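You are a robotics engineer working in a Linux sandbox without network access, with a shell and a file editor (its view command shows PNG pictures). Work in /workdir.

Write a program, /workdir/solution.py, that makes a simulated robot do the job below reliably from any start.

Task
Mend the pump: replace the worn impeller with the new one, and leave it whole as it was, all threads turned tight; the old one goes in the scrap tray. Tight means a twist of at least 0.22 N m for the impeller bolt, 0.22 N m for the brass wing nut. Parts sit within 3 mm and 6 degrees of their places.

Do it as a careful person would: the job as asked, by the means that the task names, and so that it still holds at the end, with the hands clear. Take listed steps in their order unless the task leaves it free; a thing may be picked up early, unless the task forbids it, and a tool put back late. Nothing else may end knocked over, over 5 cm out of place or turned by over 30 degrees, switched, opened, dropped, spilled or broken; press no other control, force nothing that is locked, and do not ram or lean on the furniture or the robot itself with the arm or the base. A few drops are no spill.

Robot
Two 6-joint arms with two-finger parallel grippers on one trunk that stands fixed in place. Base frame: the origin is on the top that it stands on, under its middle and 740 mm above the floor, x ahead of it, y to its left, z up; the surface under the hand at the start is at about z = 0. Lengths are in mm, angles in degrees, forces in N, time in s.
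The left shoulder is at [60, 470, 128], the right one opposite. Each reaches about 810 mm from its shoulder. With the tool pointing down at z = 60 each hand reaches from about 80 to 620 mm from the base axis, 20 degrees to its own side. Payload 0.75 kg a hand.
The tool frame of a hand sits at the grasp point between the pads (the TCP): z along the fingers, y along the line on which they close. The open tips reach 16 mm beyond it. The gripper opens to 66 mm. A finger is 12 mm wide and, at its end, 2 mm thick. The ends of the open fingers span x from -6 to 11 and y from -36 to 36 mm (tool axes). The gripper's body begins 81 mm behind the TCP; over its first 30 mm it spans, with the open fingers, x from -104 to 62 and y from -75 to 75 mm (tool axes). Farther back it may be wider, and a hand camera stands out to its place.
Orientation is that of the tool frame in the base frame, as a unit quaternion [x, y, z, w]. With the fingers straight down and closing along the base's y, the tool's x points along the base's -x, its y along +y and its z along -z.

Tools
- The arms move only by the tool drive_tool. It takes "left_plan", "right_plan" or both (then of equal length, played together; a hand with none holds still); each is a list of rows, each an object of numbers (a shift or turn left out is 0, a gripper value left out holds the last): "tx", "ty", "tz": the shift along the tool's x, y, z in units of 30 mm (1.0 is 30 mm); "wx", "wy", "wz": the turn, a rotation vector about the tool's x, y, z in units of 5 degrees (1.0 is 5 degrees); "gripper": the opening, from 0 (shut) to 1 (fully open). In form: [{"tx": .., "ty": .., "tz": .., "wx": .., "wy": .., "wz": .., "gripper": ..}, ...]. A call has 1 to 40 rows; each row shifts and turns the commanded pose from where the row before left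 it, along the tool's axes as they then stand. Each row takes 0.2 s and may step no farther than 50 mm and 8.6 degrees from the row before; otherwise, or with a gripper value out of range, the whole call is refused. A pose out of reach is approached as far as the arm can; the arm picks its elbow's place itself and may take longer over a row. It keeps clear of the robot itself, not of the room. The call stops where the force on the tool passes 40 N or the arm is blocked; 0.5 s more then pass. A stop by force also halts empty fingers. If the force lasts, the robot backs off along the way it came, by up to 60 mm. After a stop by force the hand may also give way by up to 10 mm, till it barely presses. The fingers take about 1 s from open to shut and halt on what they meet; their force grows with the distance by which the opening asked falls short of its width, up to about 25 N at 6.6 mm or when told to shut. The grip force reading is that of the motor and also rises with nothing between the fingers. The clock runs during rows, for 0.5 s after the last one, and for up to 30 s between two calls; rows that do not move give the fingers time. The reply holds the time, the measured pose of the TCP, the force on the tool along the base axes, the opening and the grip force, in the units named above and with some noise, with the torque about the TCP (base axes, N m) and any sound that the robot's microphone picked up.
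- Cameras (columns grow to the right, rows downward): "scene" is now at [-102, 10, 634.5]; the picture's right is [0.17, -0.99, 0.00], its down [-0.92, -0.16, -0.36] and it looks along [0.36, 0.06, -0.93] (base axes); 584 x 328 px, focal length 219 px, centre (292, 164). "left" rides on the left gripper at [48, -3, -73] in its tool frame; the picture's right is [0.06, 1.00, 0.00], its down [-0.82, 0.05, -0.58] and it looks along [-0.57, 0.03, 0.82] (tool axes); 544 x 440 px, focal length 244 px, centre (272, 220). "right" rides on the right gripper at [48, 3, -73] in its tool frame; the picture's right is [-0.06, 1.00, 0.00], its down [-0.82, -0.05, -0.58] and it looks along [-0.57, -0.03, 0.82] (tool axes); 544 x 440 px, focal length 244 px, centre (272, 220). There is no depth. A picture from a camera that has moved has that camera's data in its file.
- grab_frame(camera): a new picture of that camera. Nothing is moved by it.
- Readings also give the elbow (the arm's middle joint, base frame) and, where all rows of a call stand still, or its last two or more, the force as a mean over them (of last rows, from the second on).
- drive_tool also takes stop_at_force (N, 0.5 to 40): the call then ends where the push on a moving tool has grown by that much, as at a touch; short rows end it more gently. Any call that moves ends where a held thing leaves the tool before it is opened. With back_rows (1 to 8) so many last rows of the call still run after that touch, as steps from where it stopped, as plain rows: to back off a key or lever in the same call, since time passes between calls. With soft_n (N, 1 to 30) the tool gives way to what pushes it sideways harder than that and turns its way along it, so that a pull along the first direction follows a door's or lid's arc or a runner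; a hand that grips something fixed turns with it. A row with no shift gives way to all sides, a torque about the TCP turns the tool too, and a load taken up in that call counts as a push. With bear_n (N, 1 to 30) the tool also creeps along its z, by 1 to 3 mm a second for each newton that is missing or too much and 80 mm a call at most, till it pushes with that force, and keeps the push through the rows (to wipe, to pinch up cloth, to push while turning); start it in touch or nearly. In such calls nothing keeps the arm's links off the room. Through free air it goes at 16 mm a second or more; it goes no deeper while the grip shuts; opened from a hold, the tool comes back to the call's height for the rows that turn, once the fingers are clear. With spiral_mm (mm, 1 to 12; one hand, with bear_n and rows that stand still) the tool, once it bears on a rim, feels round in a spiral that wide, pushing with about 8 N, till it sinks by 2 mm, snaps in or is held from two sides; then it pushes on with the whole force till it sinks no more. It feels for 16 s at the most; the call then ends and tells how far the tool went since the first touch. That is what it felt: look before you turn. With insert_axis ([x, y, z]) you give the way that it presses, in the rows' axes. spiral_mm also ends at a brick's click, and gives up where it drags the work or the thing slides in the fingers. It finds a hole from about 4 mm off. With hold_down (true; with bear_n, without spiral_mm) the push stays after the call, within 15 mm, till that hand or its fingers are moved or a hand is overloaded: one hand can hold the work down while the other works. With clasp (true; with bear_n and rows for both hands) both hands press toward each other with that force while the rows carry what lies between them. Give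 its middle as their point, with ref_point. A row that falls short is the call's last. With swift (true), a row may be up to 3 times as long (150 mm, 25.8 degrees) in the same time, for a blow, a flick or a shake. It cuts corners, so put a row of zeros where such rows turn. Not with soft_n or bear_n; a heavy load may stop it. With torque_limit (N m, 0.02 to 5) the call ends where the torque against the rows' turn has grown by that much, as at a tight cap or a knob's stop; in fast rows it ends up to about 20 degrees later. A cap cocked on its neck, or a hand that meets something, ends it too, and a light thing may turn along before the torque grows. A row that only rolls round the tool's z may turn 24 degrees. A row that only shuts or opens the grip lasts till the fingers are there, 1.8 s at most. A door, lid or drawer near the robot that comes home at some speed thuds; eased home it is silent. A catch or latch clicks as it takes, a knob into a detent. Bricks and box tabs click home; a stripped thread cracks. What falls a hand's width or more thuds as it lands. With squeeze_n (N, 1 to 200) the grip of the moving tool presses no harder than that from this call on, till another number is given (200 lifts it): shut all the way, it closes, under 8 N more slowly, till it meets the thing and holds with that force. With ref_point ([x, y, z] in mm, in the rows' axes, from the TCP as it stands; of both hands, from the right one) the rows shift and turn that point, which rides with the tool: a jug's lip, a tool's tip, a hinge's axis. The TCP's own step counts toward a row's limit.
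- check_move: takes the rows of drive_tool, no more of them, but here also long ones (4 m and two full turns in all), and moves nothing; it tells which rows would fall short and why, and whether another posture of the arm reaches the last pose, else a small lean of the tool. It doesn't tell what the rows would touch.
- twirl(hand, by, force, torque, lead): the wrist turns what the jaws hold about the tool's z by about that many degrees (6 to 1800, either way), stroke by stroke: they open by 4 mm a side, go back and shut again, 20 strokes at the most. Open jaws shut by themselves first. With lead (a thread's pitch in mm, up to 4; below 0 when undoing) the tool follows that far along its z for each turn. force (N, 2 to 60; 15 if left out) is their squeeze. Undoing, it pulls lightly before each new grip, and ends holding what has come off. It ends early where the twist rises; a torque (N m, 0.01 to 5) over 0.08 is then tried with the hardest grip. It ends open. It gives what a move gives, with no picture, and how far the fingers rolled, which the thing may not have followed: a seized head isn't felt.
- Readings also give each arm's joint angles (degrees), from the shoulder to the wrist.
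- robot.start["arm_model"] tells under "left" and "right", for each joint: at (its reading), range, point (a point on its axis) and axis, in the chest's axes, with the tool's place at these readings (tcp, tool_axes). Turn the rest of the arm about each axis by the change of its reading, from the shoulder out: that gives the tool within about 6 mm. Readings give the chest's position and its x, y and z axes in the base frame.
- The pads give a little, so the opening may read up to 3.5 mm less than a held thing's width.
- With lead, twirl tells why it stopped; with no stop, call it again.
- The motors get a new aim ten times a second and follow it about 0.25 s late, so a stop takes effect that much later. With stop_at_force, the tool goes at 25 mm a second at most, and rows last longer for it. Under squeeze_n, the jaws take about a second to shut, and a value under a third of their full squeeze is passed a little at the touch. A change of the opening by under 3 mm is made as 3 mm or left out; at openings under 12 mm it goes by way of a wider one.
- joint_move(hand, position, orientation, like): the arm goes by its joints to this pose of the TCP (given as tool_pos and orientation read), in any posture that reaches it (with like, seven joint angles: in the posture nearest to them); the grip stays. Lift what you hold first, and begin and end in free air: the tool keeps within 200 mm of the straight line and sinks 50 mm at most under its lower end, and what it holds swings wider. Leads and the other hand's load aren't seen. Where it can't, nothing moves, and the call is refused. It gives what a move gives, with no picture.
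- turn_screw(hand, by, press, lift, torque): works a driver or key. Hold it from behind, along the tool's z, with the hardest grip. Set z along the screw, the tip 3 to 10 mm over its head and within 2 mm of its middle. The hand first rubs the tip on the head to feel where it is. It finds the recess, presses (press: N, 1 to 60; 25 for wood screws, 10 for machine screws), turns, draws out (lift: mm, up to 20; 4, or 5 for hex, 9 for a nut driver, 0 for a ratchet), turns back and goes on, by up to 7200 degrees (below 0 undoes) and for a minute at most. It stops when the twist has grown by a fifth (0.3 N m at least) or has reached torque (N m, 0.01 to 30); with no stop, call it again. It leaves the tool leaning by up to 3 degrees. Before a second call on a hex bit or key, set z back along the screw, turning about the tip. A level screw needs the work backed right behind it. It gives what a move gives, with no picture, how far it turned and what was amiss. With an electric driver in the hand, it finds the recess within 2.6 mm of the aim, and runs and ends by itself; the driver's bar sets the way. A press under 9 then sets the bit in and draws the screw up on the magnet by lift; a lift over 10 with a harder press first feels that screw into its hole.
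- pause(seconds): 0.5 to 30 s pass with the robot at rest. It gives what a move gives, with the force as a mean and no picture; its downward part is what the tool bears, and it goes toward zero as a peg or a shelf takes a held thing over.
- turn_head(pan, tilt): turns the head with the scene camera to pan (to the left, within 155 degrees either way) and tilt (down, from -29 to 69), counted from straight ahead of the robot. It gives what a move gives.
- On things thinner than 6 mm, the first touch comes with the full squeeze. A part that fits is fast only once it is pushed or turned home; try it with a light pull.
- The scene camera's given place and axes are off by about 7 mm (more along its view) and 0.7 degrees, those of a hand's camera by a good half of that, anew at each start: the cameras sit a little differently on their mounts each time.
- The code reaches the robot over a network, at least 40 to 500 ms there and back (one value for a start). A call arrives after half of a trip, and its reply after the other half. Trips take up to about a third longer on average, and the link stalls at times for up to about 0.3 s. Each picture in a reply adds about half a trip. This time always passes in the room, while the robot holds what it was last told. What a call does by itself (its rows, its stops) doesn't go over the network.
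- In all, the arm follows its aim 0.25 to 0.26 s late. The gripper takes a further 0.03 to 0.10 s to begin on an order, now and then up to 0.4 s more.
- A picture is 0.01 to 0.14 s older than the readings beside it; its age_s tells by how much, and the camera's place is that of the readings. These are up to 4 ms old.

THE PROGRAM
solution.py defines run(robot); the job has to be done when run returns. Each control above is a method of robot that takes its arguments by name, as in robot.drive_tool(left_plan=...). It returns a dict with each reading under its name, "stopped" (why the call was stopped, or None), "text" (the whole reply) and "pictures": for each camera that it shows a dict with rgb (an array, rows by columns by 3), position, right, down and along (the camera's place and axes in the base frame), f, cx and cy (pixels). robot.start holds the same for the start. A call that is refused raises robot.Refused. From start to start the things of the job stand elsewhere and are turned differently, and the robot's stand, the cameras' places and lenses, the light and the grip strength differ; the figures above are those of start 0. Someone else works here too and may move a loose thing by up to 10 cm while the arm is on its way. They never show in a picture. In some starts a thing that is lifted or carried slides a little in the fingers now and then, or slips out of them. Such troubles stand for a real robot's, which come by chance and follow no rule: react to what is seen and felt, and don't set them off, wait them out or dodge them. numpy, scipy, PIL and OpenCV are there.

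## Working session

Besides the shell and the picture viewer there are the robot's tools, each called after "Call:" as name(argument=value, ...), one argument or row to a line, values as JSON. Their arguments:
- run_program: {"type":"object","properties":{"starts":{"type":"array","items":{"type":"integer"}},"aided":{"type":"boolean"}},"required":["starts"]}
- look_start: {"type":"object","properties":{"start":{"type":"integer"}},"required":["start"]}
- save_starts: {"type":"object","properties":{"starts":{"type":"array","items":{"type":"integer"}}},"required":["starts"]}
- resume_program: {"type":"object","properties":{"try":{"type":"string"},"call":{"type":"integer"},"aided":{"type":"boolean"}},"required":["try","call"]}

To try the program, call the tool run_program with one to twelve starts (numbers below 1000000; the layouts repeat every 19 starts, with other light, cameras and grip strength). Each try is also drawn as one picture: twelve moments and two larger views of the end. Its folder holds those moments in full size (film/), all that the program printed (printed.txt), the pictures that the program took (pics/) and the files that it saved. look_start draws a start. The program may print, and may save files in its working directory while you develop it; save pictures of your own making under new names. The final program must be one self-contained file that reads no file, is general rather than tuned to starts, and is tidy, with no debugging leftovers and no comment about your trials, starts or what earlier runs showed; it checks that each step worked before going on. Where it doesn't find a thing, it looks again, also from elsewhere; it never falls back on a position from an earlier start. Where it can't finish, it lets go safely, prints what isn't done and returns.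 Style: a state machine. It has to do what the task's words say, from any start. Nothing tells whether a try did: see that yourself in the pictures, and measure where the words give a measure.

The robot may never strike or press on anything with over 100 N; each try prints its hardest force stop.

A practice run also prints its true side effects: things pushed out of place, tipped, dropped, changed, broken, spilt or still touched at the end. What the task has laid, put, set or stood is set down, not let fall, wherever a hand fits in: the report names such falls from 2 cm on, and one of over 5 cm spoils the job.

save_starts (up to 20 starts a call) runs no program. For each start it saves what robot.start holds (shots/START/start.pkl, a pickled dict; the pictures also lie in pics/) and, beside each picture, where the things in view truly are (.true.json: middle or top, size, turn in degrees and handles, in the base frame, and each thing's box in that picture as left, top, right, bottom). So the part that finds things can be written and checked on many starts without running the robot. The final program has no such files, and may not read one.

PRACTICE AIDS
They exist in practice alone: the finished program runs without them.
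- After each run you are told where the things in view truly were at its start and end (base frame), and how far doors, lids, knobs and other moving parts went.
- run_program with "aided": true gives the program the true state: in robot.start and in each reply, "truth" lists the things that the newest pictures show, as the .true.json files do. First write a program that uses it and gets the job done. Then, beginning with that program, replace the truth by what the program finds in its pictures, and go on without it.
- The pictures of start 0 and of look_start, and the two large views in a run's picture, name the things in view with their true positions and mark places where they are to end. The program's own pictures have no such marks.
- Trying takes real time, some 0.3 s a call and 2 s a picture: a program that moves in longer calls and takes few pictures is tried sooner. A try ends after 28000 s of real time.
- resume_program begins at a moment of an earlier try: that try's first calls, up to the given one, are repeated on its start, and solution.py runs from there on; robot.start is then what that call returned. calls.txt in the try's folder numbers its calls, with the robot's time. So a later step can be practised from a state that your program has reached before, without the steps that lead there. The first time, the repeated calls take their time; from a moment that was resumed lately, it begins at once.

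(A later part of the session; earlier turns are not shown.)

View /workdir/v/a.png

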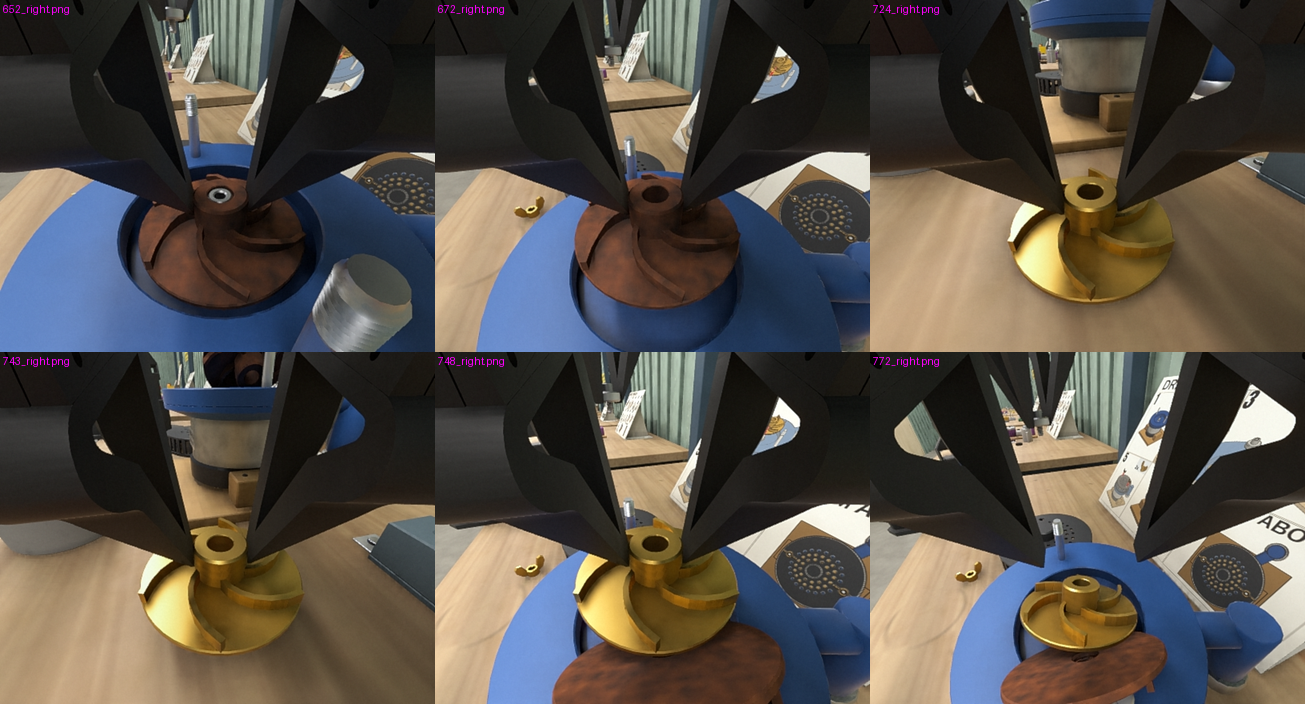

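```bash
cd /workdir; cat core.py; echo ------; cat dev.py
```

```text
import numpy as np
import cv2
from scipy.optimize import least_squares
from scipy.spatial.transform import Rotation

UP = np.array([0.0, 0.0, 1.0])
DOWN = np.diag([-1.0, 1.0, -1.0])


class Trouble(Exception):
    """A step did not work out."""


def note(*a):
    pass

# ---------------------------------------------------------------- geometry


def rot(vector):
    return Rotation.from_rotvec(vector, degrees=True).as_matrix()


def rotvec(matrix):
    return Rotation.from_matrix(matrix).as_rotvec(degrees=True)


def pose(position=(0, 0, 0), turn=None):
    T = np.eye(4)
    T[:3, 3] = position
    if turn is not None:
        T[:3, :3] = turn
    return T


def shift(x=0.0, y=0.0, z=0.0):
    return pose((x, y, z))


def spin(angle):
    return pose(turn=rot(UP * angle))


def inverse(T):
    return pose(-T[:3, :3].T @ T[:3, 3], T[:3, :3].T)


def apply(T, points):
    return np.asarray(points, float) @ T[:3, :3].T + T[:3, 3]


def gap(A, B):
    """Shift and rotation vector, in the outer axes, that take pose A to pose B."""
    return np.r_[B[:3, 3] - A[:3, 3], rotvec(B[:3, :3] @ A[:3, :3].T)]


def nudge(T, step):
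    return pose(T[:3, 3] + step[:3], rot(step[3:]) @ T[:3, :3])


def wrap(angle, period=360.0):
    return (angle + period / 2) % period - period / 2


def bearing(vector):
    return np.degrees(np.arctan2(vector[1], vector[0]))


def hand_down(position, yaw):
    return pose(position, rot(UP * yaw) @ DOWN)


def hand_leaning(position, yaw, lean):
    """The hand pointing down and, by the lean, forward in the direction yaw."""
    return hand_down(position, yaw) @ pose(turn=rot([0, -lean, 0]))


def as_rows(step):
    """A step in the tool's axes, as rows for drive_tool that are short enough."""
    turn = rotvec(step[:3, :3])
    count = int(max(np.linalg.norm(step[:3, 3]) / 48, np.linalg.norm(turn) / 8.4)) + 1
    parts = [rot(-turn * k / count) @ step[:3, 3] / count for k in range(count)]
    return [dict(zip(("tx", "ty", "tz", "wx", "wy", "wz"), map(float, np.r_[p / 30, turn / count / 5]))) for p in parts]

# ---------------------------------------------------------------- outlines
# An outline is an array of edge points: place, tangent, outward direction and polarity
# (+1: brighter outside, -1: darker outside, 0: either).


def circle(radius, z, count, centre=(0, 0), polarity=0):
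    a = (np.arange(count) + 0.5) * 2 * np.pi / count
    out = np.stack([np.cos(a), np.sin(a), np.zeros(count)], 1)
    return np.hstack([out * radius + [*centre, z], np.cross(UP, out), out, np.full((count, 1), polarity)])


def segment(a, b, count, out, polarity=0):
    a, b = np.array(a, float), np.array(b, float)
    t = (np.arange(count)[:, None] + 0.5) / count
    rest = np.r_[(b - a) / np.linalg.norm(b - a), out, polarity]
    return np.hstack([a + t * (b - a), np.tile(rest, (count, 1))])


def strainer_outline():
    parts = [circle(82, 0, 120, polarity=1)]
    for radius, count in ((26.42, 12), (37.58, 18), (48.8, 22)):
        for a in np.arange(count) * 2 * np.pi / count:
            if count != 22 or abs(np.sin(a)) > 0.01:
                parts.append(circle(2.75, 0, 8, (radius * np.cos(a), radius * np.sin(a)), 1))
    return np.vstack(parts)


def finger_outline(opening):
    parts = []
    for s in (1, -1):
        y = opening / 2
        parts += [segment((1, s * (y + 0.15), 15.3), (7.8, s * (y + 0.2), 15.5), 14, (0, -s, 1), 1),
                  segment((-1.2, s * (y + 0.25), 13.4), (-10.78, s * (y + 2.81), -14), 24, (-1, -s, 0), 1),
                  segment((9.7, s * (y + 2.08), 13.55), (13.34, s * (y + 9.65), -4), 24, (1, 0, 0), 1)]
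    return np.vstack(parts)


STRAINER = strainer_outline()

# ---------------------------------------------------------------- pictures


def camera_pose(picture):
    u, _, vt = np.linalg.svd(np.array([picture["right"], picture["down"], picture["along"]], float).T)
    return pose(picture["position"], u @ vt)


class View:
    """A picture with its camera's pose, and the means to fit outlines to it."""

    def __init__(self, picture, camera):
        self.rgb = picture["rgb"]
        self.camera = camera
        self.focal = picture["f"]
        self.centre = np.array([picture["cx"], picture["cy"]])
        self.log = cv2.GaussianBlur(np.log(self.rgb.astype(np.float32) + 12), (0, 0), 0.7)
        self.clear = np.ones(self.rgb.shape[:2], np.float32)
        self.clear[:3] = self.clear[-3:] = self.clear[:, :3] = self.clear[:, -3:] = 0

    def project(self, points):
        p = apply(inverse(self.camera), points)
        return self.centre + self.focal * p[..., :2] / np.maximum(p[..., 2:], 1)

    def on_plane(self, pixels, z):
        rays = (np.asarray(pixels, float) - self.centre) / self.focal
        rays = np.concatenate([rays, np.ones_like(rays[..., :1])], -1) @ self.camera[:3, :3].T
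        return self.camera[:3, 3] + rays * (z - self.camera[2, 3]) / rays[..., 2:]

    @staticmethod
    def sample(image, pixels):
        uv = (pixels.reshape(-1, pixels.shape[-2], 2) - 0.5).astype(np.float32)
        values = cv2.remap(image, uv, None, cv2.INTER_LINEAR, borderMode=cv2.BORDER_REPLICATE)
        return values.reshape(pixels.shape[:-1] + image.shape[2:])

    def trace(self, outline, T):
        """The outline's points in space and in the picture, and their outward normals there."""
        points = apply(T, outline[:, :3])
        uv = self.project(points)
        along, out = (self.project(points + 0.05 * outline[:, k:k + 3] @ T[:3, :3].T) - uv for k in (3, 6))
        normal = along[:, ::-1] * [1, -1] / (np.linalg.norm(along, axis=1, keepdims=True) + 1e-12)
        return points, uv, normal * np.where((normal * out).sum(1) < 0, -1, 1)[:, None]

    def edges(self, uv, normal, polarity, reach):
        """How far along each normal the likeliest edge lies, and whether there is one."""
        s = np.arange(-reach - 1, reach + 1.01, 0.5)
        values = self.sample(self.log, uv[:, None] + normal[:, None] * s[:, None])
        step, s = values[:, 2:] - values[:, :-2], s[1:-1]
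        strength = np.where(polarity[:, None] != 0, polarity[:, None] * step.mean(2), np.sqrt((step ** 2).mean(2)))
        inner = strength[:, 1:-1]
        peak = (inner >= strength[:, 2:]) & (inner > strength[:, :-2])
        k = np.argmax(peak * inner * np.exp(-0.5 * (s[1:-1] / reach) ** 2), 1) + 1
        i = np.arange(len(uv))
        a, b, c = strength[i, k - 1], strength[i, k], strength[i, k + 1]
        return s[k] + 0.25 * (a - c) / np.minimum(a - 2 * b + c, -1e-6), peak[i, k - 1] & (b > 0.03)

    def search(self, outline, guesses, span, step):
        """Slides each guessed pose over a grid of level shifts; gives the pose that lies best on edges."""
        smooth = cv2.GaussianBlur(self.log.mean(2), (0, 0), 1.0)
        slope = np.dstack([cv2.Sobel(smooth, cv2.CV_32F, *d) / 8 * self.clear for d in ((1, 0), (0, 1))])
        ticks = np.arange(-span, span + 0.01, step)
        grid = np.stack(np.meshgrid(ticks, ticks, [0.0]), -1).reshape(-1, 3)
        best = (-np.inf, None)
        for T in guesses:
            points, _, normal = self.trace(outline, T)
            rise = (self.sample(slope, self.project(points + grid[:, None])) * normal).sum(2)
            score = np.clip(np.where(outline[:, 9] != 0, rise * outline[:, 9], abs(rise)), -0.1, 0.1).mean(1)
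            if score.max() > best[0]:
                best = (score.max(), pose(grid[score.argmax()]) @ T)
        return best[1]

    def fit(self, outline, T, slack, reaches=(4, 3, 2, 2, 1.5, 1.5), prior=None):
        """Draws the outline onto the edges. Gives its pose and the share of its visible points that match."""
        prior = T if prior is None else prior
        stiffness = np.diag(0.5 / np.asarray(slack, float) ** 2)
        for reach in reaches:
            points, uv, normal = self.trace(outline, T)
            offset, found = self.edges(uv, normal, outline[:, 9], reach)
            visible = self.sample(self.clear, uv) > 0.99
            motions = [np.tile(e, (len(uv), 1)) for e in np.eye(3)]
            motions += [np.radians(np.cross(e, points - T[:3, 3])) for e in np.eye(3)]
            J = np.array([((self.project(points + 0.01 * m) - uv) * normal).sum(1) * 100 for m in motions]).T
            step = np.zeros(6)
            for _ in range(6):
                weight = found * visible / (1 + ((offset - J @ step) * 4 / reach) ** 2) ** 2
                step = np.linalg.solve(J.T @ (J * weight[:, None]) + stiffness,
                                       J.T @ (weight * offset) + stiffness @ gap(T, prior))
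            T = nudge(T, step)
        matched = found & visible & (abs(offset - J @ step) < 0.7)
        self.last = (outline, T, matched)
        return T, matched.sum() / max(visible.sum(), 0.25 * len(uv))

# ---------------------------------------------------------------- arms


class Arm:
    """One arm. Its poses are corrected for the joints' zero errors, its moves for their stiction."""

    JOINTS = [0, 1, 3, 4, 5, 6]
    WRIST = 200.0
    STIFFNESS = np.array([2.5, 2.4, 4.0, 0.7, 1.5, 0.2])
    PLAY = np.array([0.15, 0.9, 0.4, 0.15, 0.18, 0.25])
    TRUST = np.array([0.15, 0.6, 0.3, 0.3, 0.3, 0.2])
    FINE = np.array([0.06, 0.08, 0.08, 0.12, 0.12, 0.3])

    def __init__(self, link, side):
        self.link, self.side = link, side
        self.sign = 1 if side == "left" else -1
        model = link.reading["arm_model"][side]
        chest = pose(link.reading["chest position"], np.array(link.reading["chest axes"]).T)
        axes = np.array(model["axis"])[self.JOINTS] @ chest[:3, :3].T
        self.axes = axes / np.linalg.norm(axes, axis=1, keepdims=True)
        self.points = apply(chest, np.array(model["point"])[self.JOINTS])
        self.limits = np.array(model["range"])[self.JOINTS]
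        self.zero = np.array(model["at"])[self.JOINTS]
        self.home = chest @ pose(model["tcp"], Rotation.from_matrix(np.array(model["tool_axes"]).T).as_matrix())
        self.shoulder = self.points[1]
        self.bias = np.zeros(6)
        self.aim, self.play = None, self.PLAY
        self.mount = inverse(self.reported()) @ camera_pose(link.reading["pictures"][side])
        self.nominal_mount = self.mount

    def read(self, name):
        return np.array(self.link.reading[f"{self.side}_{name}"])

    def reported(self):
        return pose(self.read("tool_pos"), Rotation.from_quat(self.read("orientation")).as_matrix())

    def kinematics(self, q):
        """The tool's pose at joint angles q, and its change per degree of each joint."""
        T, axes, points = np.eye(4), [], []
        for axis, point, turn in zip(self.axes, self.points, rot(self.axes * (q - self.zero)[:, None])):
            axes.append(T[:3, :3] @ axis)
            points.append(apply(T, point))
            T = T @ pose(point - turn @ point, turn)
        T = T @ self.home
        return T, np.hstack([np.radians(np.cross(axes, T[:3, 3] - np.array(points))), axes]).T

    def solve(self, target, q):
        """The joint angles near q for a pose, or None."""
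        for _ in range(30):
            T, J = self.kinematics(q)
            error = gap(T, target)
            if np.abs(error).max() < 0.005:
                return q
            step = np.linalg.solve(J.T @ J + 1e-4 * np.eye(6), J.T @ error)
            q = q + step * min(1, 20 / np.abs(step).max())
        return None

    def angles(self):
        """The true joint angles: the rounded readings, refined by the reported pose, plus the zero errors."""
        q = self.read("joint angles")[self.JOINTS]
        T, J = self.kinematics(q)
        weighted = J.T / np.repeat([0.06, 0.04], 3) ** 2
        return q + np.linalg.solve(weighted @ J + np.eye(6) / 0.04 ** 2, weighted @ gap(T, self.reported())) + self.bias

    def tool(self):
        return self.kinematics(self.angles())[0]

    def opening(self):
        return float(self.read("opening"))

    def view(self):
        picture = self.link.robot.grab_frame(camera=self.side)["pictures"][self.side]
        return View(picture, self.tool() @ self.mount)

    def posture(self, target):
        """The joint angles for a pose, with the elbow up, or None where the arm cannot take it."""
        azimuth = bearing(target[:3, 3] - self.shoulder)
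        turn = wrap(bearing(-target[:3, 0]) - azimuth)
        q = self.solve(target, np.array([-self.sign * azimuth, 10, 80, 0, 90, self.sign * turn]))
        if q is None:
            return None
        q[5] = wrap(q[5])
        return q if self.allows(q) else None

    def allows(self, q):
        return np.all((q - self.bias > self.limits[:, 0] + 1) & (q - self.bias < self.limits[:, 1] - 1))

    def above(self, position, turn=0.0):
        """The hand pointing down at a position, turned by so much from the middle of the wrist's range."""
        return hand_down(position, bearing(np.asarray(position) - self.shoulder) + turn)

    def turn(self):
        return self.sign * self.angles()[5]

    def line(self, q, target, pace):
        """Joint angles along the straight line from q to a pose, a row apart; the wrist rolls within its range."""
        start, end = self.kinematics(q)[0], self.posture(target)
        if end is None:
            raise Trouble(f"a place is out of the {self.side} arm's reach")
        lean = np.cross(start[:3, 2], target[:3, 2])
        lean *= np.degrees(np.arctan2(np.linalg.norm(lean), start[:3, 2] @ target[:3, 2])) / (np.linalg.norm(lean) + 1e-12)
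        way = np.r_[target[:3, 3] - start[:3, 3], lean]
        swing = np.linalg.norm(lean) + abs(end[5] - q[5] - end[0] + q[0])
        count = int(np.ceil(max(np.linalg.norm(way[:3]) / pace, swing / 6.0, 1)))
        path, first = [], q
        for k in range(1, count + 1):
            q = self.solve(nudge(start, way * k / count), q)
            if q is None or not self.allows(np.r_[q[:5], 0]):
                raise Trouble(f"a way leads out of the {self.side} arm's reach")
            path.append(np.r_[q[:5], first[5] + (end[5] - first[5]) * k / count])
        return path

    def efforts(self):
        """The motors' torques, from the force and torque readings."""
        T, J = self.kinematics(self.angles())
        at_wrist = np.degrees(J[:3].T) + np.cross(J[3:].T, -self.WRIST * T[:3, 2])
        return -np.r_[at_wrist[:3] @ self.read("contact_force") / 1000, J[3:, 3:].T @ self.read("ft_torque")]

    def lead(self):
        """How far each joint's aim is ahead of the joint."""
        felt = self.efforts() / self.STIFFNESS
        if self.aim is None:
            return felt
        reckoned = self.aim - self.angles()
        return reckoned + self.TRUST * (felt - reckoned)

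    def drive(self, rows, **options):
        return self.link.call("drive_tool", **{f"{self.side}_plan": rows}, **options)["stopped"]

    def follow(self, path, grip=None, rest=0, **options):
        """Drives through joint angles, leading each joint by its stiction in the way that it is to go."""
        anchor, turned, lead, way = self.angles(), self.angles(), self.lead(), np.zeros(6)
        before, rows = self.kinematics(anchor + lead - self.bias)[0], []
        for q in path:
            moving = np.abs(q - anchor) > self.FINE
            turning = moving & (np.sign(q - anchor) != way)
            way[moving], turned[turning], anchor[moving] = np.sign(q - anchor)[moving], anchor[turning], q[moving]
            lead = way * np.maximum(self.play, way * lead)
            after = self.kinematics(q + lead - self.bias)[0]
            rows += as_rows(inverse(before) @ after)
            before = after
        if grip is not None:
            rows[0]["gripper"] = float(grip) / 66
        rows += [{}] * rest
        self.aim = None
        for k in range(0, len(rows), 40):
            stopped = self.drive(rows[k:k + 40], **options)
            if stopped:
                return stopped
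        dragged = way * (self.angles() - turned) > 0.6
        self.aim = np.where(dragged, self.angles() + way * self.play, path[-1] + lead)
        self.play = np.where(dragged, np.clip(way * self.lead(), 0.6 * self.PLAY, 1.7 * self.PLAY), self.play)
        self.aim = np.where(dragged, self.angles() + way * self.play, self.aim)
        return None

    def move(self, *targets, pace=35.0, **options):
        path = [self.angles()]
        for target in targets:
            path += self.line(path[-1], target, pace)
        return self.follow(path[1:], **options)

    def settle(self, target, within=0.4, tries=8, **options):
        """Moves to a pose and corrects until the readings agree with it."""
        for k in range(tries):
            error = gap(self.tool(), target)
            if np.linalg.norm(error[:3]) < within and np.linalg.norm(error[3:]) < 0.5 + within:
                break
            self.move(target, **options)
        note('    settle', k, gap(self.tool(), target))

    def push(self, way, rest=0, **options):
        """Shifts the aim along the base's axes without turning it."""
        step = pose(self.tool()[:3, :3].T @ way)
        if self.aim is not None:
            self.aim = self.solve(pose(way) @ self.kinematics(self.aim)[0], self.aim)
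        return self.drive(as_rows(step) + [{}] * rest, **options)

    def glide(self, point, goal, beyond=0.0, force=4.0, near=6.0):
        """Steers a point of the hand up or down along the plumb line through goal, in short steps.

        Ends past goal by `beyond`, or where the hand bears with `force`. Gives how far short of goal it ended."""
        frame = spin(bearing(goal - self.shoulder))[:3, :3]
        errors, free = [(apply(self.tool(), point) - goal) @ frame], []
        way = -np.sign(errors[0][2])
        for _ in range(90):
            error = errors[-1]
            if way * error[2] > beyond - 0.7:
                break
            size = np.clip((-way * error[2] - near) / 3, 1, 3)
            side = np.clip(-0.6 * error[:2], -size * np.array([0.5, 1]), size * np.array([0.5, 1]))
            stopped = self.push(frame @ np.r_[side, way * size])
            errors.append((apply(self.tool(), point) - goal) @ frame)
            load = -way * self.read("contact_force")[2]
            gained = [way * (errors[-1][2] - before[2]) for before in errors[::-1]]
            if gained[1] > 0.5:
                free.append(load)
            stalled = len(gained) > 2 and gained[2] < 0.5 * size
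            if stopped or stalled and load > force + (np.median(free) if free else 14):
                break
            if len(gained) > 12 and gained[12] < 1:
                break
        note('    glide', len(errors), np.median(free) if free else None, load if len(errors)>1 else 0, np.round(np.array(errors[-5:]).T, 1).tolist())
        return -way * errors[-1][2]

    def grip(self, opening, **options):
        rows = [{"gripper": float(opening) / 66}, {}]
        self.link.call("drive_tool", **{f"{self.side}_plan": rows}, **options)
        return self.opening()

    def roll(self, angle, pace=20.0, rest=0, **options):
        """Rolls the hand about its own axis, anticlockwise as seen from above. Gives how far it went."""
        count = int(np.ceil(abs(angle) / pace))
        before = self.angles()[5]
        self.link.call("drive_tool", **{f"{self.side}_plan": [{"wz": -angle / count / 5}] * count + [{}] * rest}, **options)
        if self.aim is not None:
            self.aim[5] = self.angles()[5] + np.sign(angle) * self.sign * self.play[5]
        return (self.angles()[5] - before) * self.sign

    def find_mount(self):
        """Finds where the hand's camera truly sits, from the open fingers in its picture."""
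        view = self.view()
        view.camera = self.nominal_mount
        outline = finger_outline(self.opening())
        T = view.search(outline, [shift(z=z) for z in range(-14, 15, 2)], 12, 0.6)
        T, share = view.fit(outline, T, [6, 6, 6, 0.3, 0.3, 0.3])
        note('mount', self.side, gap(np.eye(4), T), share)
        if share > 0.6:
            self.mount = inverse(T) @ self.nominal_mount
        return share > 0.6


class Link:
    """The robot and its latest readings."""

    def __init__(self, robot):
        self.robot = robot
        self.reading = dict(robot.start)

    def call(self, name, **arguments):
        reply = getattr(self.robot, name)(**arguments)
        self.reading.update(reply)
        return reply


class Survey:
    """Works out the pump's place and the joints' zero errors from the hands' sightings of the pump."""

    def __init__(self, arms, guess):
        self.arms, self.guess, self.pump = arms, guess, guess
        self.sightings = []

    def add(self, arm, seen):
        self.sightings.append((self.arms.index(arm), arm.angles() - arm.bias, inverse(arm.tool()) @ seen))
        spread = np.r_[np.tile([0.7, 0.7, 0.7, 2.5, 2.5, 2.5], 2), 8, 8, 0.7, 4]

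        def pump_at(x):
            return nudge(self.guess, np.r_[x[12:15], 0, 0, x[15]])

        def misfit(x):
            errors = [gap(self.arms[k].kinematics(q + x[6 * k:6 * k + 6])[0] @ relative, pump_at(x))
                      for k, q, relative in self.sightings]
            return np.r_[(np.array(errors) / np.repeat([0.7, 0.25], 3)).ravel(), x / spread]

        x = least_squares(misfit, np.zeros(16), method="lm").x
        self.pump = pump_at(x)
        for k, each in enumerate(self.arms):
            each.bias = x[6 * k:6 * k + 6]
        note('survey', x, 'res', misfit(x)[:-16].reshape(-1, 6)[-1] * np.repeat([0.7, 0.25], 3))
------
import sys, pickle, numpy as np, cv2
import core
from core import *
np.set_printoptions(precision=2, suppress=True, linewidth=220)
LOG=open('log.txt','w')
def note(*a): print(*[round(x,2) if isinstance(x,float) else x for x in a],file=LOG,flush=True)
core.note=note
def truth(r,name): return [t for t in r['truth'] if t['name']==name]
def draw(view,name):
    im=cv2.resize(view.rgb,None,fx=2,fy=2,interpolation=cv2.INTER_CUBIC).copy()
    if hasattr(view,'last'):
        o,T,ok=view.last
        for u,k in zip(view.trace(o,T)[1],ok): cv2.circle(im,(int(u[0]*2),int(u[1]*2)),1,(0,255,0) if k else (255,0,0),-1)
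    cv2.imwrite(name,im[...,::-1])
def dump(name,link,arms,sv,**extra):
    pickle.dump(dict(arms=[{k:v for k,v in a.__dict__.items() if k!='link'} for a in arms],sv={k:v for k,v in sv.__dict__.items() if k!='arms'},**extra),open(name,'wb'))
def load(path,robot):
    d=pickle.load(open(path,'rb')); link=Link(robot); arms=[]
    for s in d['arms']:
        a=Arm.__new__(Arm); a.__dict__.update(s); a.link=link; a.aim=None; a.play=a.__dict__.get('play',a.PLAY); arms.append(a)
    sv=Survey.__new__(Survey); sv.__dict__.update(d['sv']); sv.arms=arms
    return link,arms,sv,d
def see(a,T,outline=None,span=24,zs=(-12,-6,0,6,12),yaws=(-3,0,3)):
    v=a.view()
    T=v.search(STRAINER[::2],[shift(z=z)@T@spin(y) for z in zs for y in yaws],span,1.5)
    T,share=v.fit(STRAINER,T,[30,30,30,5,5,5]); note('seen',share,T[:3,3],rotvec(T[:3,:3])); return T
def state(a): 
    r=a.link.reading; note('  st',a.tool()[:3,3],'F',a.read('contact_force'),'M',a.read('ft_torque'),'op',a.opening(),'gf',a.read('grip_force'),'j6',a.angles()[5],'t',r['t'],r['stopped'])
def extra(r):
    note('  TEXT',[l for l in r['text'].split('\n') if not l.startswith(('left_','right_','chest','head pan','t:'))])
def prelude(robot):
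    link=Link(robot); L,R=Arm(link,'left'),Arm(link,'right')
    c=np.array(truth(robot.start,'pump strainer')[0]['centre']); c[2]=142
    sv=Survey([L,R],pose(c)@spin(90))
    R.move(hand_down([330,-300,250],0)); L.move(hand_down([200,250,250],0))
    R.move(hand_down([380,-300,100],60)); L.move(hand_down([190,300,100],-90))
    L.find_mount(); R.find_mount()
    R.move(hand_down([330,-300,250],0)); L.move(hand_down([200,250,250],0))
    for a in (R,L):
        for d,z,y in ((80,110,-90),(50,65,-30)):
            a.move(hand_down(c+[0,a.sign*d,z],a.sign*y),rest=2); sv.add(a,see(a,sv.pump))
        a.move(hand_down([200,300*a.sign,250],-45*a.sign))
    return link,L,R,sv
def names(robot,cam,name):
    v=robot.grab_frame(camera=cam); note(name,[(t['centre'],t['yaw'],t['tilt'],t['foot_top_z']) for t in truth(v,name)])
def touch(a,n=3,rows=8):
    T=a.tool(); r=a.link.call('drive_tool',**{a.side+'_plan':[{}]*rows},bear_n=n); a.aim=None; note('touch',gap(T,a.tool())); state(a); extra(r)
def lean(p,yaw,th): return hand_down(p,yaw)@pose(turn=rot([0,-th,0]))
def row(step): return dict(zip(("tx","ty","tz","wx","wy","wz"),map(float,np.r_[step[:3,3]/30,rotvec(step[:3,:3])/5])))
def jog(a,dq,n=1,rest=0,**o):
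    q=a.angles()-a.bias; dq=np.array(dq,float)
    T=[a.kinematics(q+dq*k/n)[0] for k in range(n+1)]
    return a.link.call('drive_tool',**{a.side+'_plan':[row(inverse(T[k])@T[k+1]) for k in range(n)]+[{}]*rest},**o)
def things(robot,cam,*nm):
    v=robot.grab_frame(camera=cam); return [(t['name'][-6:],t['centre'],t['yaw'],t['tilt'],t['foot_top_z']) for t in v['truth'] if t['name'] in nm and 'centre' in t]
def snap(v,a): return (v.rgb,v.camera,v.focal,v.centre,a.tool())
def V(s): return View(dict(rgb=s[0],f=s[2],cx=s[3][0],cy=s[3][1]),s[1])
def push(a,v,rows=1,rest=0,**o):
    a.aim=None; return a.drive(as_rows(pose(a.tool()[:3,:3].T@np.array(v,float)/rows))*rows+[{}]*rest,**o)
def glide(a,rel,goal,depth=6,stalls=4,within=1.5,log=True):
    A=spin(bearing(goal-a.shoulder))[:3,:3]
    def err(): return A.T@((a.tool()@rel)[:3,3]-goal)
    E=[np.r_[err(),0,0]]; stall=0
    for k in range(70):
        e=E[-1]
        push(a,A@np.r_[np.clip(-.6*e[0],-.5,.5),np.clip(-.6*e[1],-1,1),-1.0]); E.append(np.r_[err(),(A.T@a.read('contact_force'))[[0,2]]])
        stall=stall+1 if E[-1][2]<within and E[-2][2]-E[-1][2]<.25 else 0
        if stall>=stalls or E[-1][2]<-depth: break
    if log: note('glide',len(E),'\n',np.round(np.array(E)[-16:].T,1))
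    return E[-1][2]
```

```bash
cd /workdir; cat solution.py; echo -----; tail -60 runs/038_start14/calls.txt | cut -c1-220; cat runs/038_start14/log.txt | tail -50
```

```text
import sys; sys.path.insert(0,'/workdir')
from dev import *
IMP=np.vstack([circle(40,3,80),circle(13,19.5,40),circle(6.2,20,20,polarity=1)])
H=np.vstack([circle(84,0,120),circle(46.4,0,80)])
PAD=np.array([4,0,11.5])
def run(robot):
    link,(L,R),sv,d=load('/workdir/runs/037_start14/state.pkl',robot); a=R; rel=d['rel']; c=d['c']; shots=[]
    def find(O,T,span=8,slack=(5,5,5,1,1,.1)):
        v=a.view(); shots.append(snap(v,a)); T=v.search(O,[shift(z=z)@T for z in (-3,0,3)],span,.7); T,s=v.fit(O,T,slack); note('found',T[:3,3],rotvec(T[:3,:3]),s); return T
    def tr(): note(things(robot,'scene','worn impeller','new impeller'))
    def take(p,yaw):
        G=hand_leaning(p+[0,0,16.5],yaw,22)@pose(-PAD)
        a.move(shift(z=55)@G,grip=45); T=find(IMP,pose(p)); G=pose(T[:3,3]-p)@G; p=T[:3,3]
        a.move(shift(z=22)@G); a.glide(PAD,p+[0,0,16.5]); a.grip(0); state(a)
        held=inverse(a.tool())@find(IMP,pose(p),3)
        a.glide(held[:3,3],p+[0,0,30],near=0); state(a)
        return inverse(a.tool())@find(IMP,a.tool()@held,3,(3,3,3,3,3,.1))
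    p=np.array([191,50,98.]); az=bearing(p-a.shoulder)
    a.move(hand_leaning([180,0,220],az,22))
    held=take(p,az); tr()
    def put(p,yaw):
        v=held[:3,:3].T@[0,0,1]; T=hand_leaning([0,0,0],yaw,22); return pose(p-apply(T,held[:3,3]))@T
    a.move(put(p+[0,0,80],az)); t=np.array([63,-282,4.]); y=bearing(t-a.shoulder)
    a.move(put(t+[0,0,170],y)); a.move(put(t+[0,0,25],y)); a.glide(held[:3,3],t,beyond=8,force=3); state(a); a.grip(45); a.move(shift(z=120)@a.tool()); tr()
    n=np.array([123,-126,0.]); held=take(n,bearing(n-a.shoulder)); tr()
    a.move(put(n+[0,0,180],az)); a.move(put(p+[0,0,80],az)); a.move(put(p+[0,0,42],az))
    P=find(H,pose(p+[0,0,10]),6,(5,5,2,.5,.5,.1)); held=inverse(a.tool())@find(IMP,a.tool()@held,3,(3,3,3,3,3,.1))
    r=a.glide(held[:3,3],P[:3,3]-[0,0,10],beyond=8,force=5,near=22); state(a); tr(); a.grip(45); a.move(shift(z=60)@a.tool()); find(IMP,pose(p)); tr()
    a.move(hand_leaning([200,-200,250],az,10))
    dump('state.pkl',link,[L,R],sv,shots=shots,rel=rel,c=c,hole=d['hole'])
-----
646 882.8 s drive_tool
647 883.6 s drive_tool
648 884.5 s drive_tool
649 885.4 s drive_tool
650 886.3 s drive_tool
651 887.2 s drive_tool
652 888.1 s drive_tool
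653 889.0 s drive_tool
654 890.5 s drive_tool
655 890.7 s grab_frame
656 891.7 s drive_tool
657 892.5 s drive_tool
658 893.5 s drive_tool
659 894.3 s drive_tool
660 895.2 s drive_tool
661 896.1 s drive_tool
662 897.0 s drive_tool
663 897.9 s drive_tool
664 898.8 s drive_tool
665 899.7 s drive_tool
666 900.6 s drive_tool
667 901.5 s drive_tool
668 902.4 s drive_tool
669 903.2 s drive_tool
670 904.2 s drive_tool
671 905.0 s drive_tool
672 905.9 s drive_tool
673 906.8 s drive_tool
674 907.0 s grab_frame
675 907.3 s grab_frame
676 909.1 s drive_tool
677 911.0 s drive_tool
678 912.0 s drive_tool
679 912.2 s grab_frame
680 912.5 s grab_frame
681 913.5 s drive_tool
682 914.4 s drive_tool
683 915.3 s drive_tool
684 916.2 s drive_tool
685 917.1 s drive_tool
686 918.0 s drive_tool
687 919.0 s drive_tool
688 919.9 s drive_tool
689 920.8 s drive_tool
690 921.7 s drive_tool
691 922.6 s drive_tool
692 923.5 s drive_tool
693 924.4 s drive_tool
694 925.2 s drive_tool
695 926.1 s drive_tool
696 927.0 s drive_tool
697 927.9 s drive_tool
698 928.8 s drive_tool
699 929.7 s drive_tool
700 929.8 s grab_frame
701 931.2 s drive_tool
702 932.3 s drive_tool
703 932.5 s grab_frame
704 932.8 s grab_frame
705 935.0 s drive_tool
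found [191.78  50.19  99.17] [ 0.82  0.1  -0.  ] 0.77
    glide 16 5.8 5.6 [[0.2, 0.2, 0.4, 0.2, 0.1], [-0.3, -0.3, -0.4, -0.4, -0.1], [4.5, 3.2, 2.1, 1.6, 0.4]]
  st [191.69  49.54 127.9 ] F [0.7 1.9 9.1] M [-0.34  0.16  0.04] op 25.2 gf 33.4 j6 -0.89 t 822.9 None
found [191.73  49.75  99.43] [ 0.74  0.03 -0.  ] 0.66
    glide 19 8.15 7.6 [[-0.2, 0.6, 0.3, -0.0, 0.8], [-0.1, 0.0, -0.0, 0.0, -0.3], [-5.7, -3.0, -2.7, -2.6, -0.1]]
  st [192.46  51.52 157.55] F [ -3.1 -12.8  -7.6] M [ 0.21 -0.11  0.02] op 25.2 gf 33.4 j6 -0.96 t 839.5 None
found [192.36  51.2  129.04] [-0.11  0.4  -0.01] 0.67
[('peller', [122.0, -127.0, 10.0], -100.0, 0, [0.0, 20.0]), ('peller', [191.0, 52.0, 138.0], -91.0, 1, [127.0, 148.0])]
    glide 27 6.5 4.1 [[-2.9, -2.9, -2.9, -2.9, -2.9], [-0.1, -0.2, -0.2, -0.2, -0.2], [11.5, 11.4, 11.4, 11.2, 11.2]]
  st [  62.95 -285.78   43.72] F [ 0.5 -2.3  4.1] M [-0.07  0.03 -0.02] op 0.0 gf 26.3 j6 1.23 t 869.4 None
[('peller', [122.0, -127.0, 10.0], -100.0, 0, [0.0, 20.0]), ('peller', [183.0, 10.0, 122.0], 124.0, 134, [75.0, 168.0])]
found [ 124.07 -126.66   -0.18] [ 0.72  0.19 -0.  ] 0.77
    glide 15 6.3 6.4 [[0.2, 0.3, 0.4, -0.4, -0.3], [0.2, -0.3, -0.2, -0.2, -0.3], [5.5, 4.5, 2.9, 2.1, 0.5]]
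  st [ 123.8  -127.78   28.75] F [-0.5 -0.1  7.4] M [-0.06 -0.02  0.02] op 25.5 gf 32.8 j6 1.03 t 890.5 None
found [ 124.26 -126.16    0.3 ] [ 0.38 -0.15 -0.  ] 0.59
    glide 19 12.2 11.9 [[0.1, 0.6, 0.3, 0.0, -0.1], [-0.2, -0.3, -0.3, -0.1, -0.2], [-5.4, -3.9, -1.9, -0.8, -0.0]]
  st [ 124.09 -127.     58.31] F [ -0.1   1.1 -11.9] M [ 0.25 -0.09  0.03] op 25.5 gf 32.4 j6 0.44 t 906.8 None
found [ 124.79 -126.08   29.92] [-0.63  1.08  0.13] 0.47
[('peller', [122.0, -126.0, 40.0], -100.0, 1, [29.0, 51.0]), ('peller', [183.0, 10.0, 122.0], 124.0, 134, [75.0, 168.0])]
found [190.8   48.16 110.74] [ 0.03  0.04 -0.  ] 0.25
found [192.31  51.47 138.64] [ 2.01  0.08 -3.75] 0.68
    glide 20 3.9 8.3 [[0.2, 0.1, 0.2, 0.2, 0.2], [1.3, 1.2, 1.3, 1.2, 1.2], [23.0, 23.0, 23.0, 23.0, 23.1]]
  st [189.27  45.34 151.73] F [ 2.1 29.4  8.3] M [-0.26 -0.05 -0.09] op 25.5 gf 32.9 j6 -1.01 t 929.7 None
[('peller', [188.0, 47.0, 131.0], -100.0, 23, [104.0, 159.0]), ('peller', [183.0, 6.0, 122.0], 123.0, 129, [75.0, 170.0])]
found [195.87  54.7   94.37] [-0.22  0.73  0.  ] 0.31
[('peller', [192.0, 54.0, 122.0], -97.0, 26, [90.0, 154.0]), ('peller', [183.0, 6.0, 122.0], 123.0, 129, [75.0, 170.0])]
```

```bash
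cd /workdir; ls runs/038_start14; sed -n 560,645p runs/038_start14/calls.txt | awk '{printf "%s:%s:%s  ", $1,$2,substr($4,1,5)}'; echo; cat runs/038_start14/printed.txt | head -30; ls runs/038_start14/film runs/038_start14/pics
```

```text
calls.txt
film
film.png
log.txt
pics
printed.txt
solution.py
state.pkl
560:797.6:grab_  561:801.2:drive  562:801.4:grab_  563:803.4:drive  564:805.1:drive  565:806.5:drive  566:806.6:grab_  567:808.0:drive  568:808.9:drive  569:809.8:drive  570:810.7:drive  571:811.6:drive  572:812.5:drive  573:813.4:drive  574:814.2:drive  575:815.1:drive  576:816.0:drive  577:817.0:drive  578:817.8:drive  579:818.7:drive  580:819.6:drive  581:820.5:drive  582:821.4:drive  583:822.9:drive  584:823.0:grab_  585:824.0:drive  586:825.0:drive  587:825.9:drive  588:826.7:drive  589:827.6:drive  590:828.5:drive  591:829.4:drive  592:830.4:drive  593:831.3:drive  594:832.1:drive  595:833.0:drive  596:834.0:drive  597:834.8:drive  598:835.7:drive  599:836.6:drive  600:837.7:drive  601:838.6:drive  602:839.5:drive  603:839.6:grab_  604:840.0:grab_  605:841.5:drive  606:843.8:drive  607:845.9:drive  608:846.8:drive  609:847.7:drive  610:848.6:drive  611:849.5:drive  612:850.6:drive  613:851.5:drive  614:852.3:drive  615:853.2:drive  616:854.1:drive  617:855.0:drive  618:855.9:drive  619:856.8:drive  620:857.7:drive  621:858.6:drive  622:859.5:drive  623:860.3:drive  624:861.2:drive  625:862.1:drive  626:863.0:drive  627:863.9:drive  628:864.8:drive  629:865.7:drive  630:866.7:drive  631:867.6:drive  632:868.5:drive  633:869.4:drive  634:871.5:drive  635:873.2:drive  636:873.4:grab_  637:875.4:drive  638:875.5:grab_  639:876.6:drive  640:877.4:drive  641:878.3:drive  642:879.2:drive  643:880.1:drive  644:881.0:drive  645:881.9:drive  
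runs/038_start14/film:
00_788s.png
01_829s.png
02_829s.png
03_840s.png
04_873s.png
05_873s.png
06_907s.png
07_907s.png
08_930s.png
09_933s.png
10_933s.png
11_935s.png

runs/038_start14/pics:
634_right.json
634_right.png
652_right.json
652_right.png
672_right.json
672_right.png
673_scene.json
673_scene.png
705_scene.json
705_scene.png
707_right.json
707_right.png
724_right.json
724_right.png
743_right.json
743_right.png
744_scene.json
744_scene.png
748_right.json
748_right.png
749_right.json
749_right.png
769_scene.json
769_scene.png
772_right.json
772_right.png
773_scene.json
773_scene.png
```

```bash
cd /workdir; cp solution.py exp038.py; cat > solution.py <<'E'
def run(robot):
    s=robot.start
    print(s['stopped'], s['right_tool_pos'], s['right_opening'], s['right_contact_force'], s['right_joint angles'])
    print([l for l in s['text'].split('\n') if not l.startswith(('left_','right_','chest','head pan','t:'))])
    v=robot.grab_frame(camera='scene'); print([(t['name'],t['centre'],t['tilt']) for t in v['truth'] if 'impeller' in t['name']])
    robot.grab_frame(camera='right')
E
```

```text
(no output)
```

Call:
resume_program(
  try="038_start14",
  call=605,
  aided=true,
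)

```text
start 14: the program ran to its end; ended at 842 s after 2 calls; force stops 2, the hardest at 40 N; side effects: pump worn is still touched; pump bolt is still touched; picture: runs/039_start14/film.png
truly, at the start (base frame, mm): new impeller middle [122.0, -127.0, 10.0], turned -100.0 degrees; pump strainer middle [190.0, 50.0, 134.0], turned -90.0 degrees; brass wing nut middle [190.0, 112.0, 154.0], turned -90.0 degrees; brass wing nut middle [190.0, -12.0, 154.0], turned -90.0 degrees; worn impeller middle [190.0, 50.0, 108.0], turned -90.0 degrees; scrap tray top [63.0, -282.0, 4.0], turned 75.0 degrees; yellow hex key middle [259.0, -186.0, 62.0], turned 0.0 degrees; leaflet middle [446.0, 203.0, 133.0], turned -88.0 degrees; scrap tray middle [63.0, -282.0, 15.0], turned -105.0 degrees
truly, at the end (base frame, mm): new impeller middle [122.0, -127.0, 10.0], turned -100.0 degrees; pump strainer middle [185.0, 257.0, 26.0], turned -90.0 degrees; impeller bolt middle [193.0, 188.0, 213.0], turned 37.0 degrees; brass wing nut middle [58.0, 232.0, 12.0], turned -148.0 degrees; brass wing nut middle [354.0, -276.0, 12.0], turned -113.0 degrees; worn impeller middle [185.0, 45.0, 161.0], turned -91.0 degrees; scrap tray top [63.0, -282.0, 4.0], turned 75.0 degrees; yellow hex key middle [259.0, -183.0, 62.0], turned 0.0 degrees; leaflet middle [446.0, 203.0, 133.0], turned -88.0 degrees; scrap tray middle [63.0, -282.0, 15.0], turned -105.0 degrees
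stopped in row 2 (right hand): the force on the tool passed its limit at 40 N (the readings are from after the stop) (hand on the other arm); the commanded pose is now the measured one [189.0, 40.7, 179.7] 25.2 [2.3, 6.0, 2.8] [76.0, 22.7, 0.0, 69.4, -0.4, 71.6, 1.4]
["right joints allow a turn about the tool's z of: [170.0, -170.0]", 'stops so far: 2, the hardest at 40 N', 'stopped in row 2 (right hand): the force on the tool passed its limit at 40 N (the readings are from after the stop) (hand on the other arm); the commanded pose is now the measured one']
[('new impeller', [122.0, -127.0, 10.0], 0), ('impeller bolt', [193.0, 188.0, 213.0], 3), ('worn impeller', [185.0, 44.0, 161.0], 4)]
```

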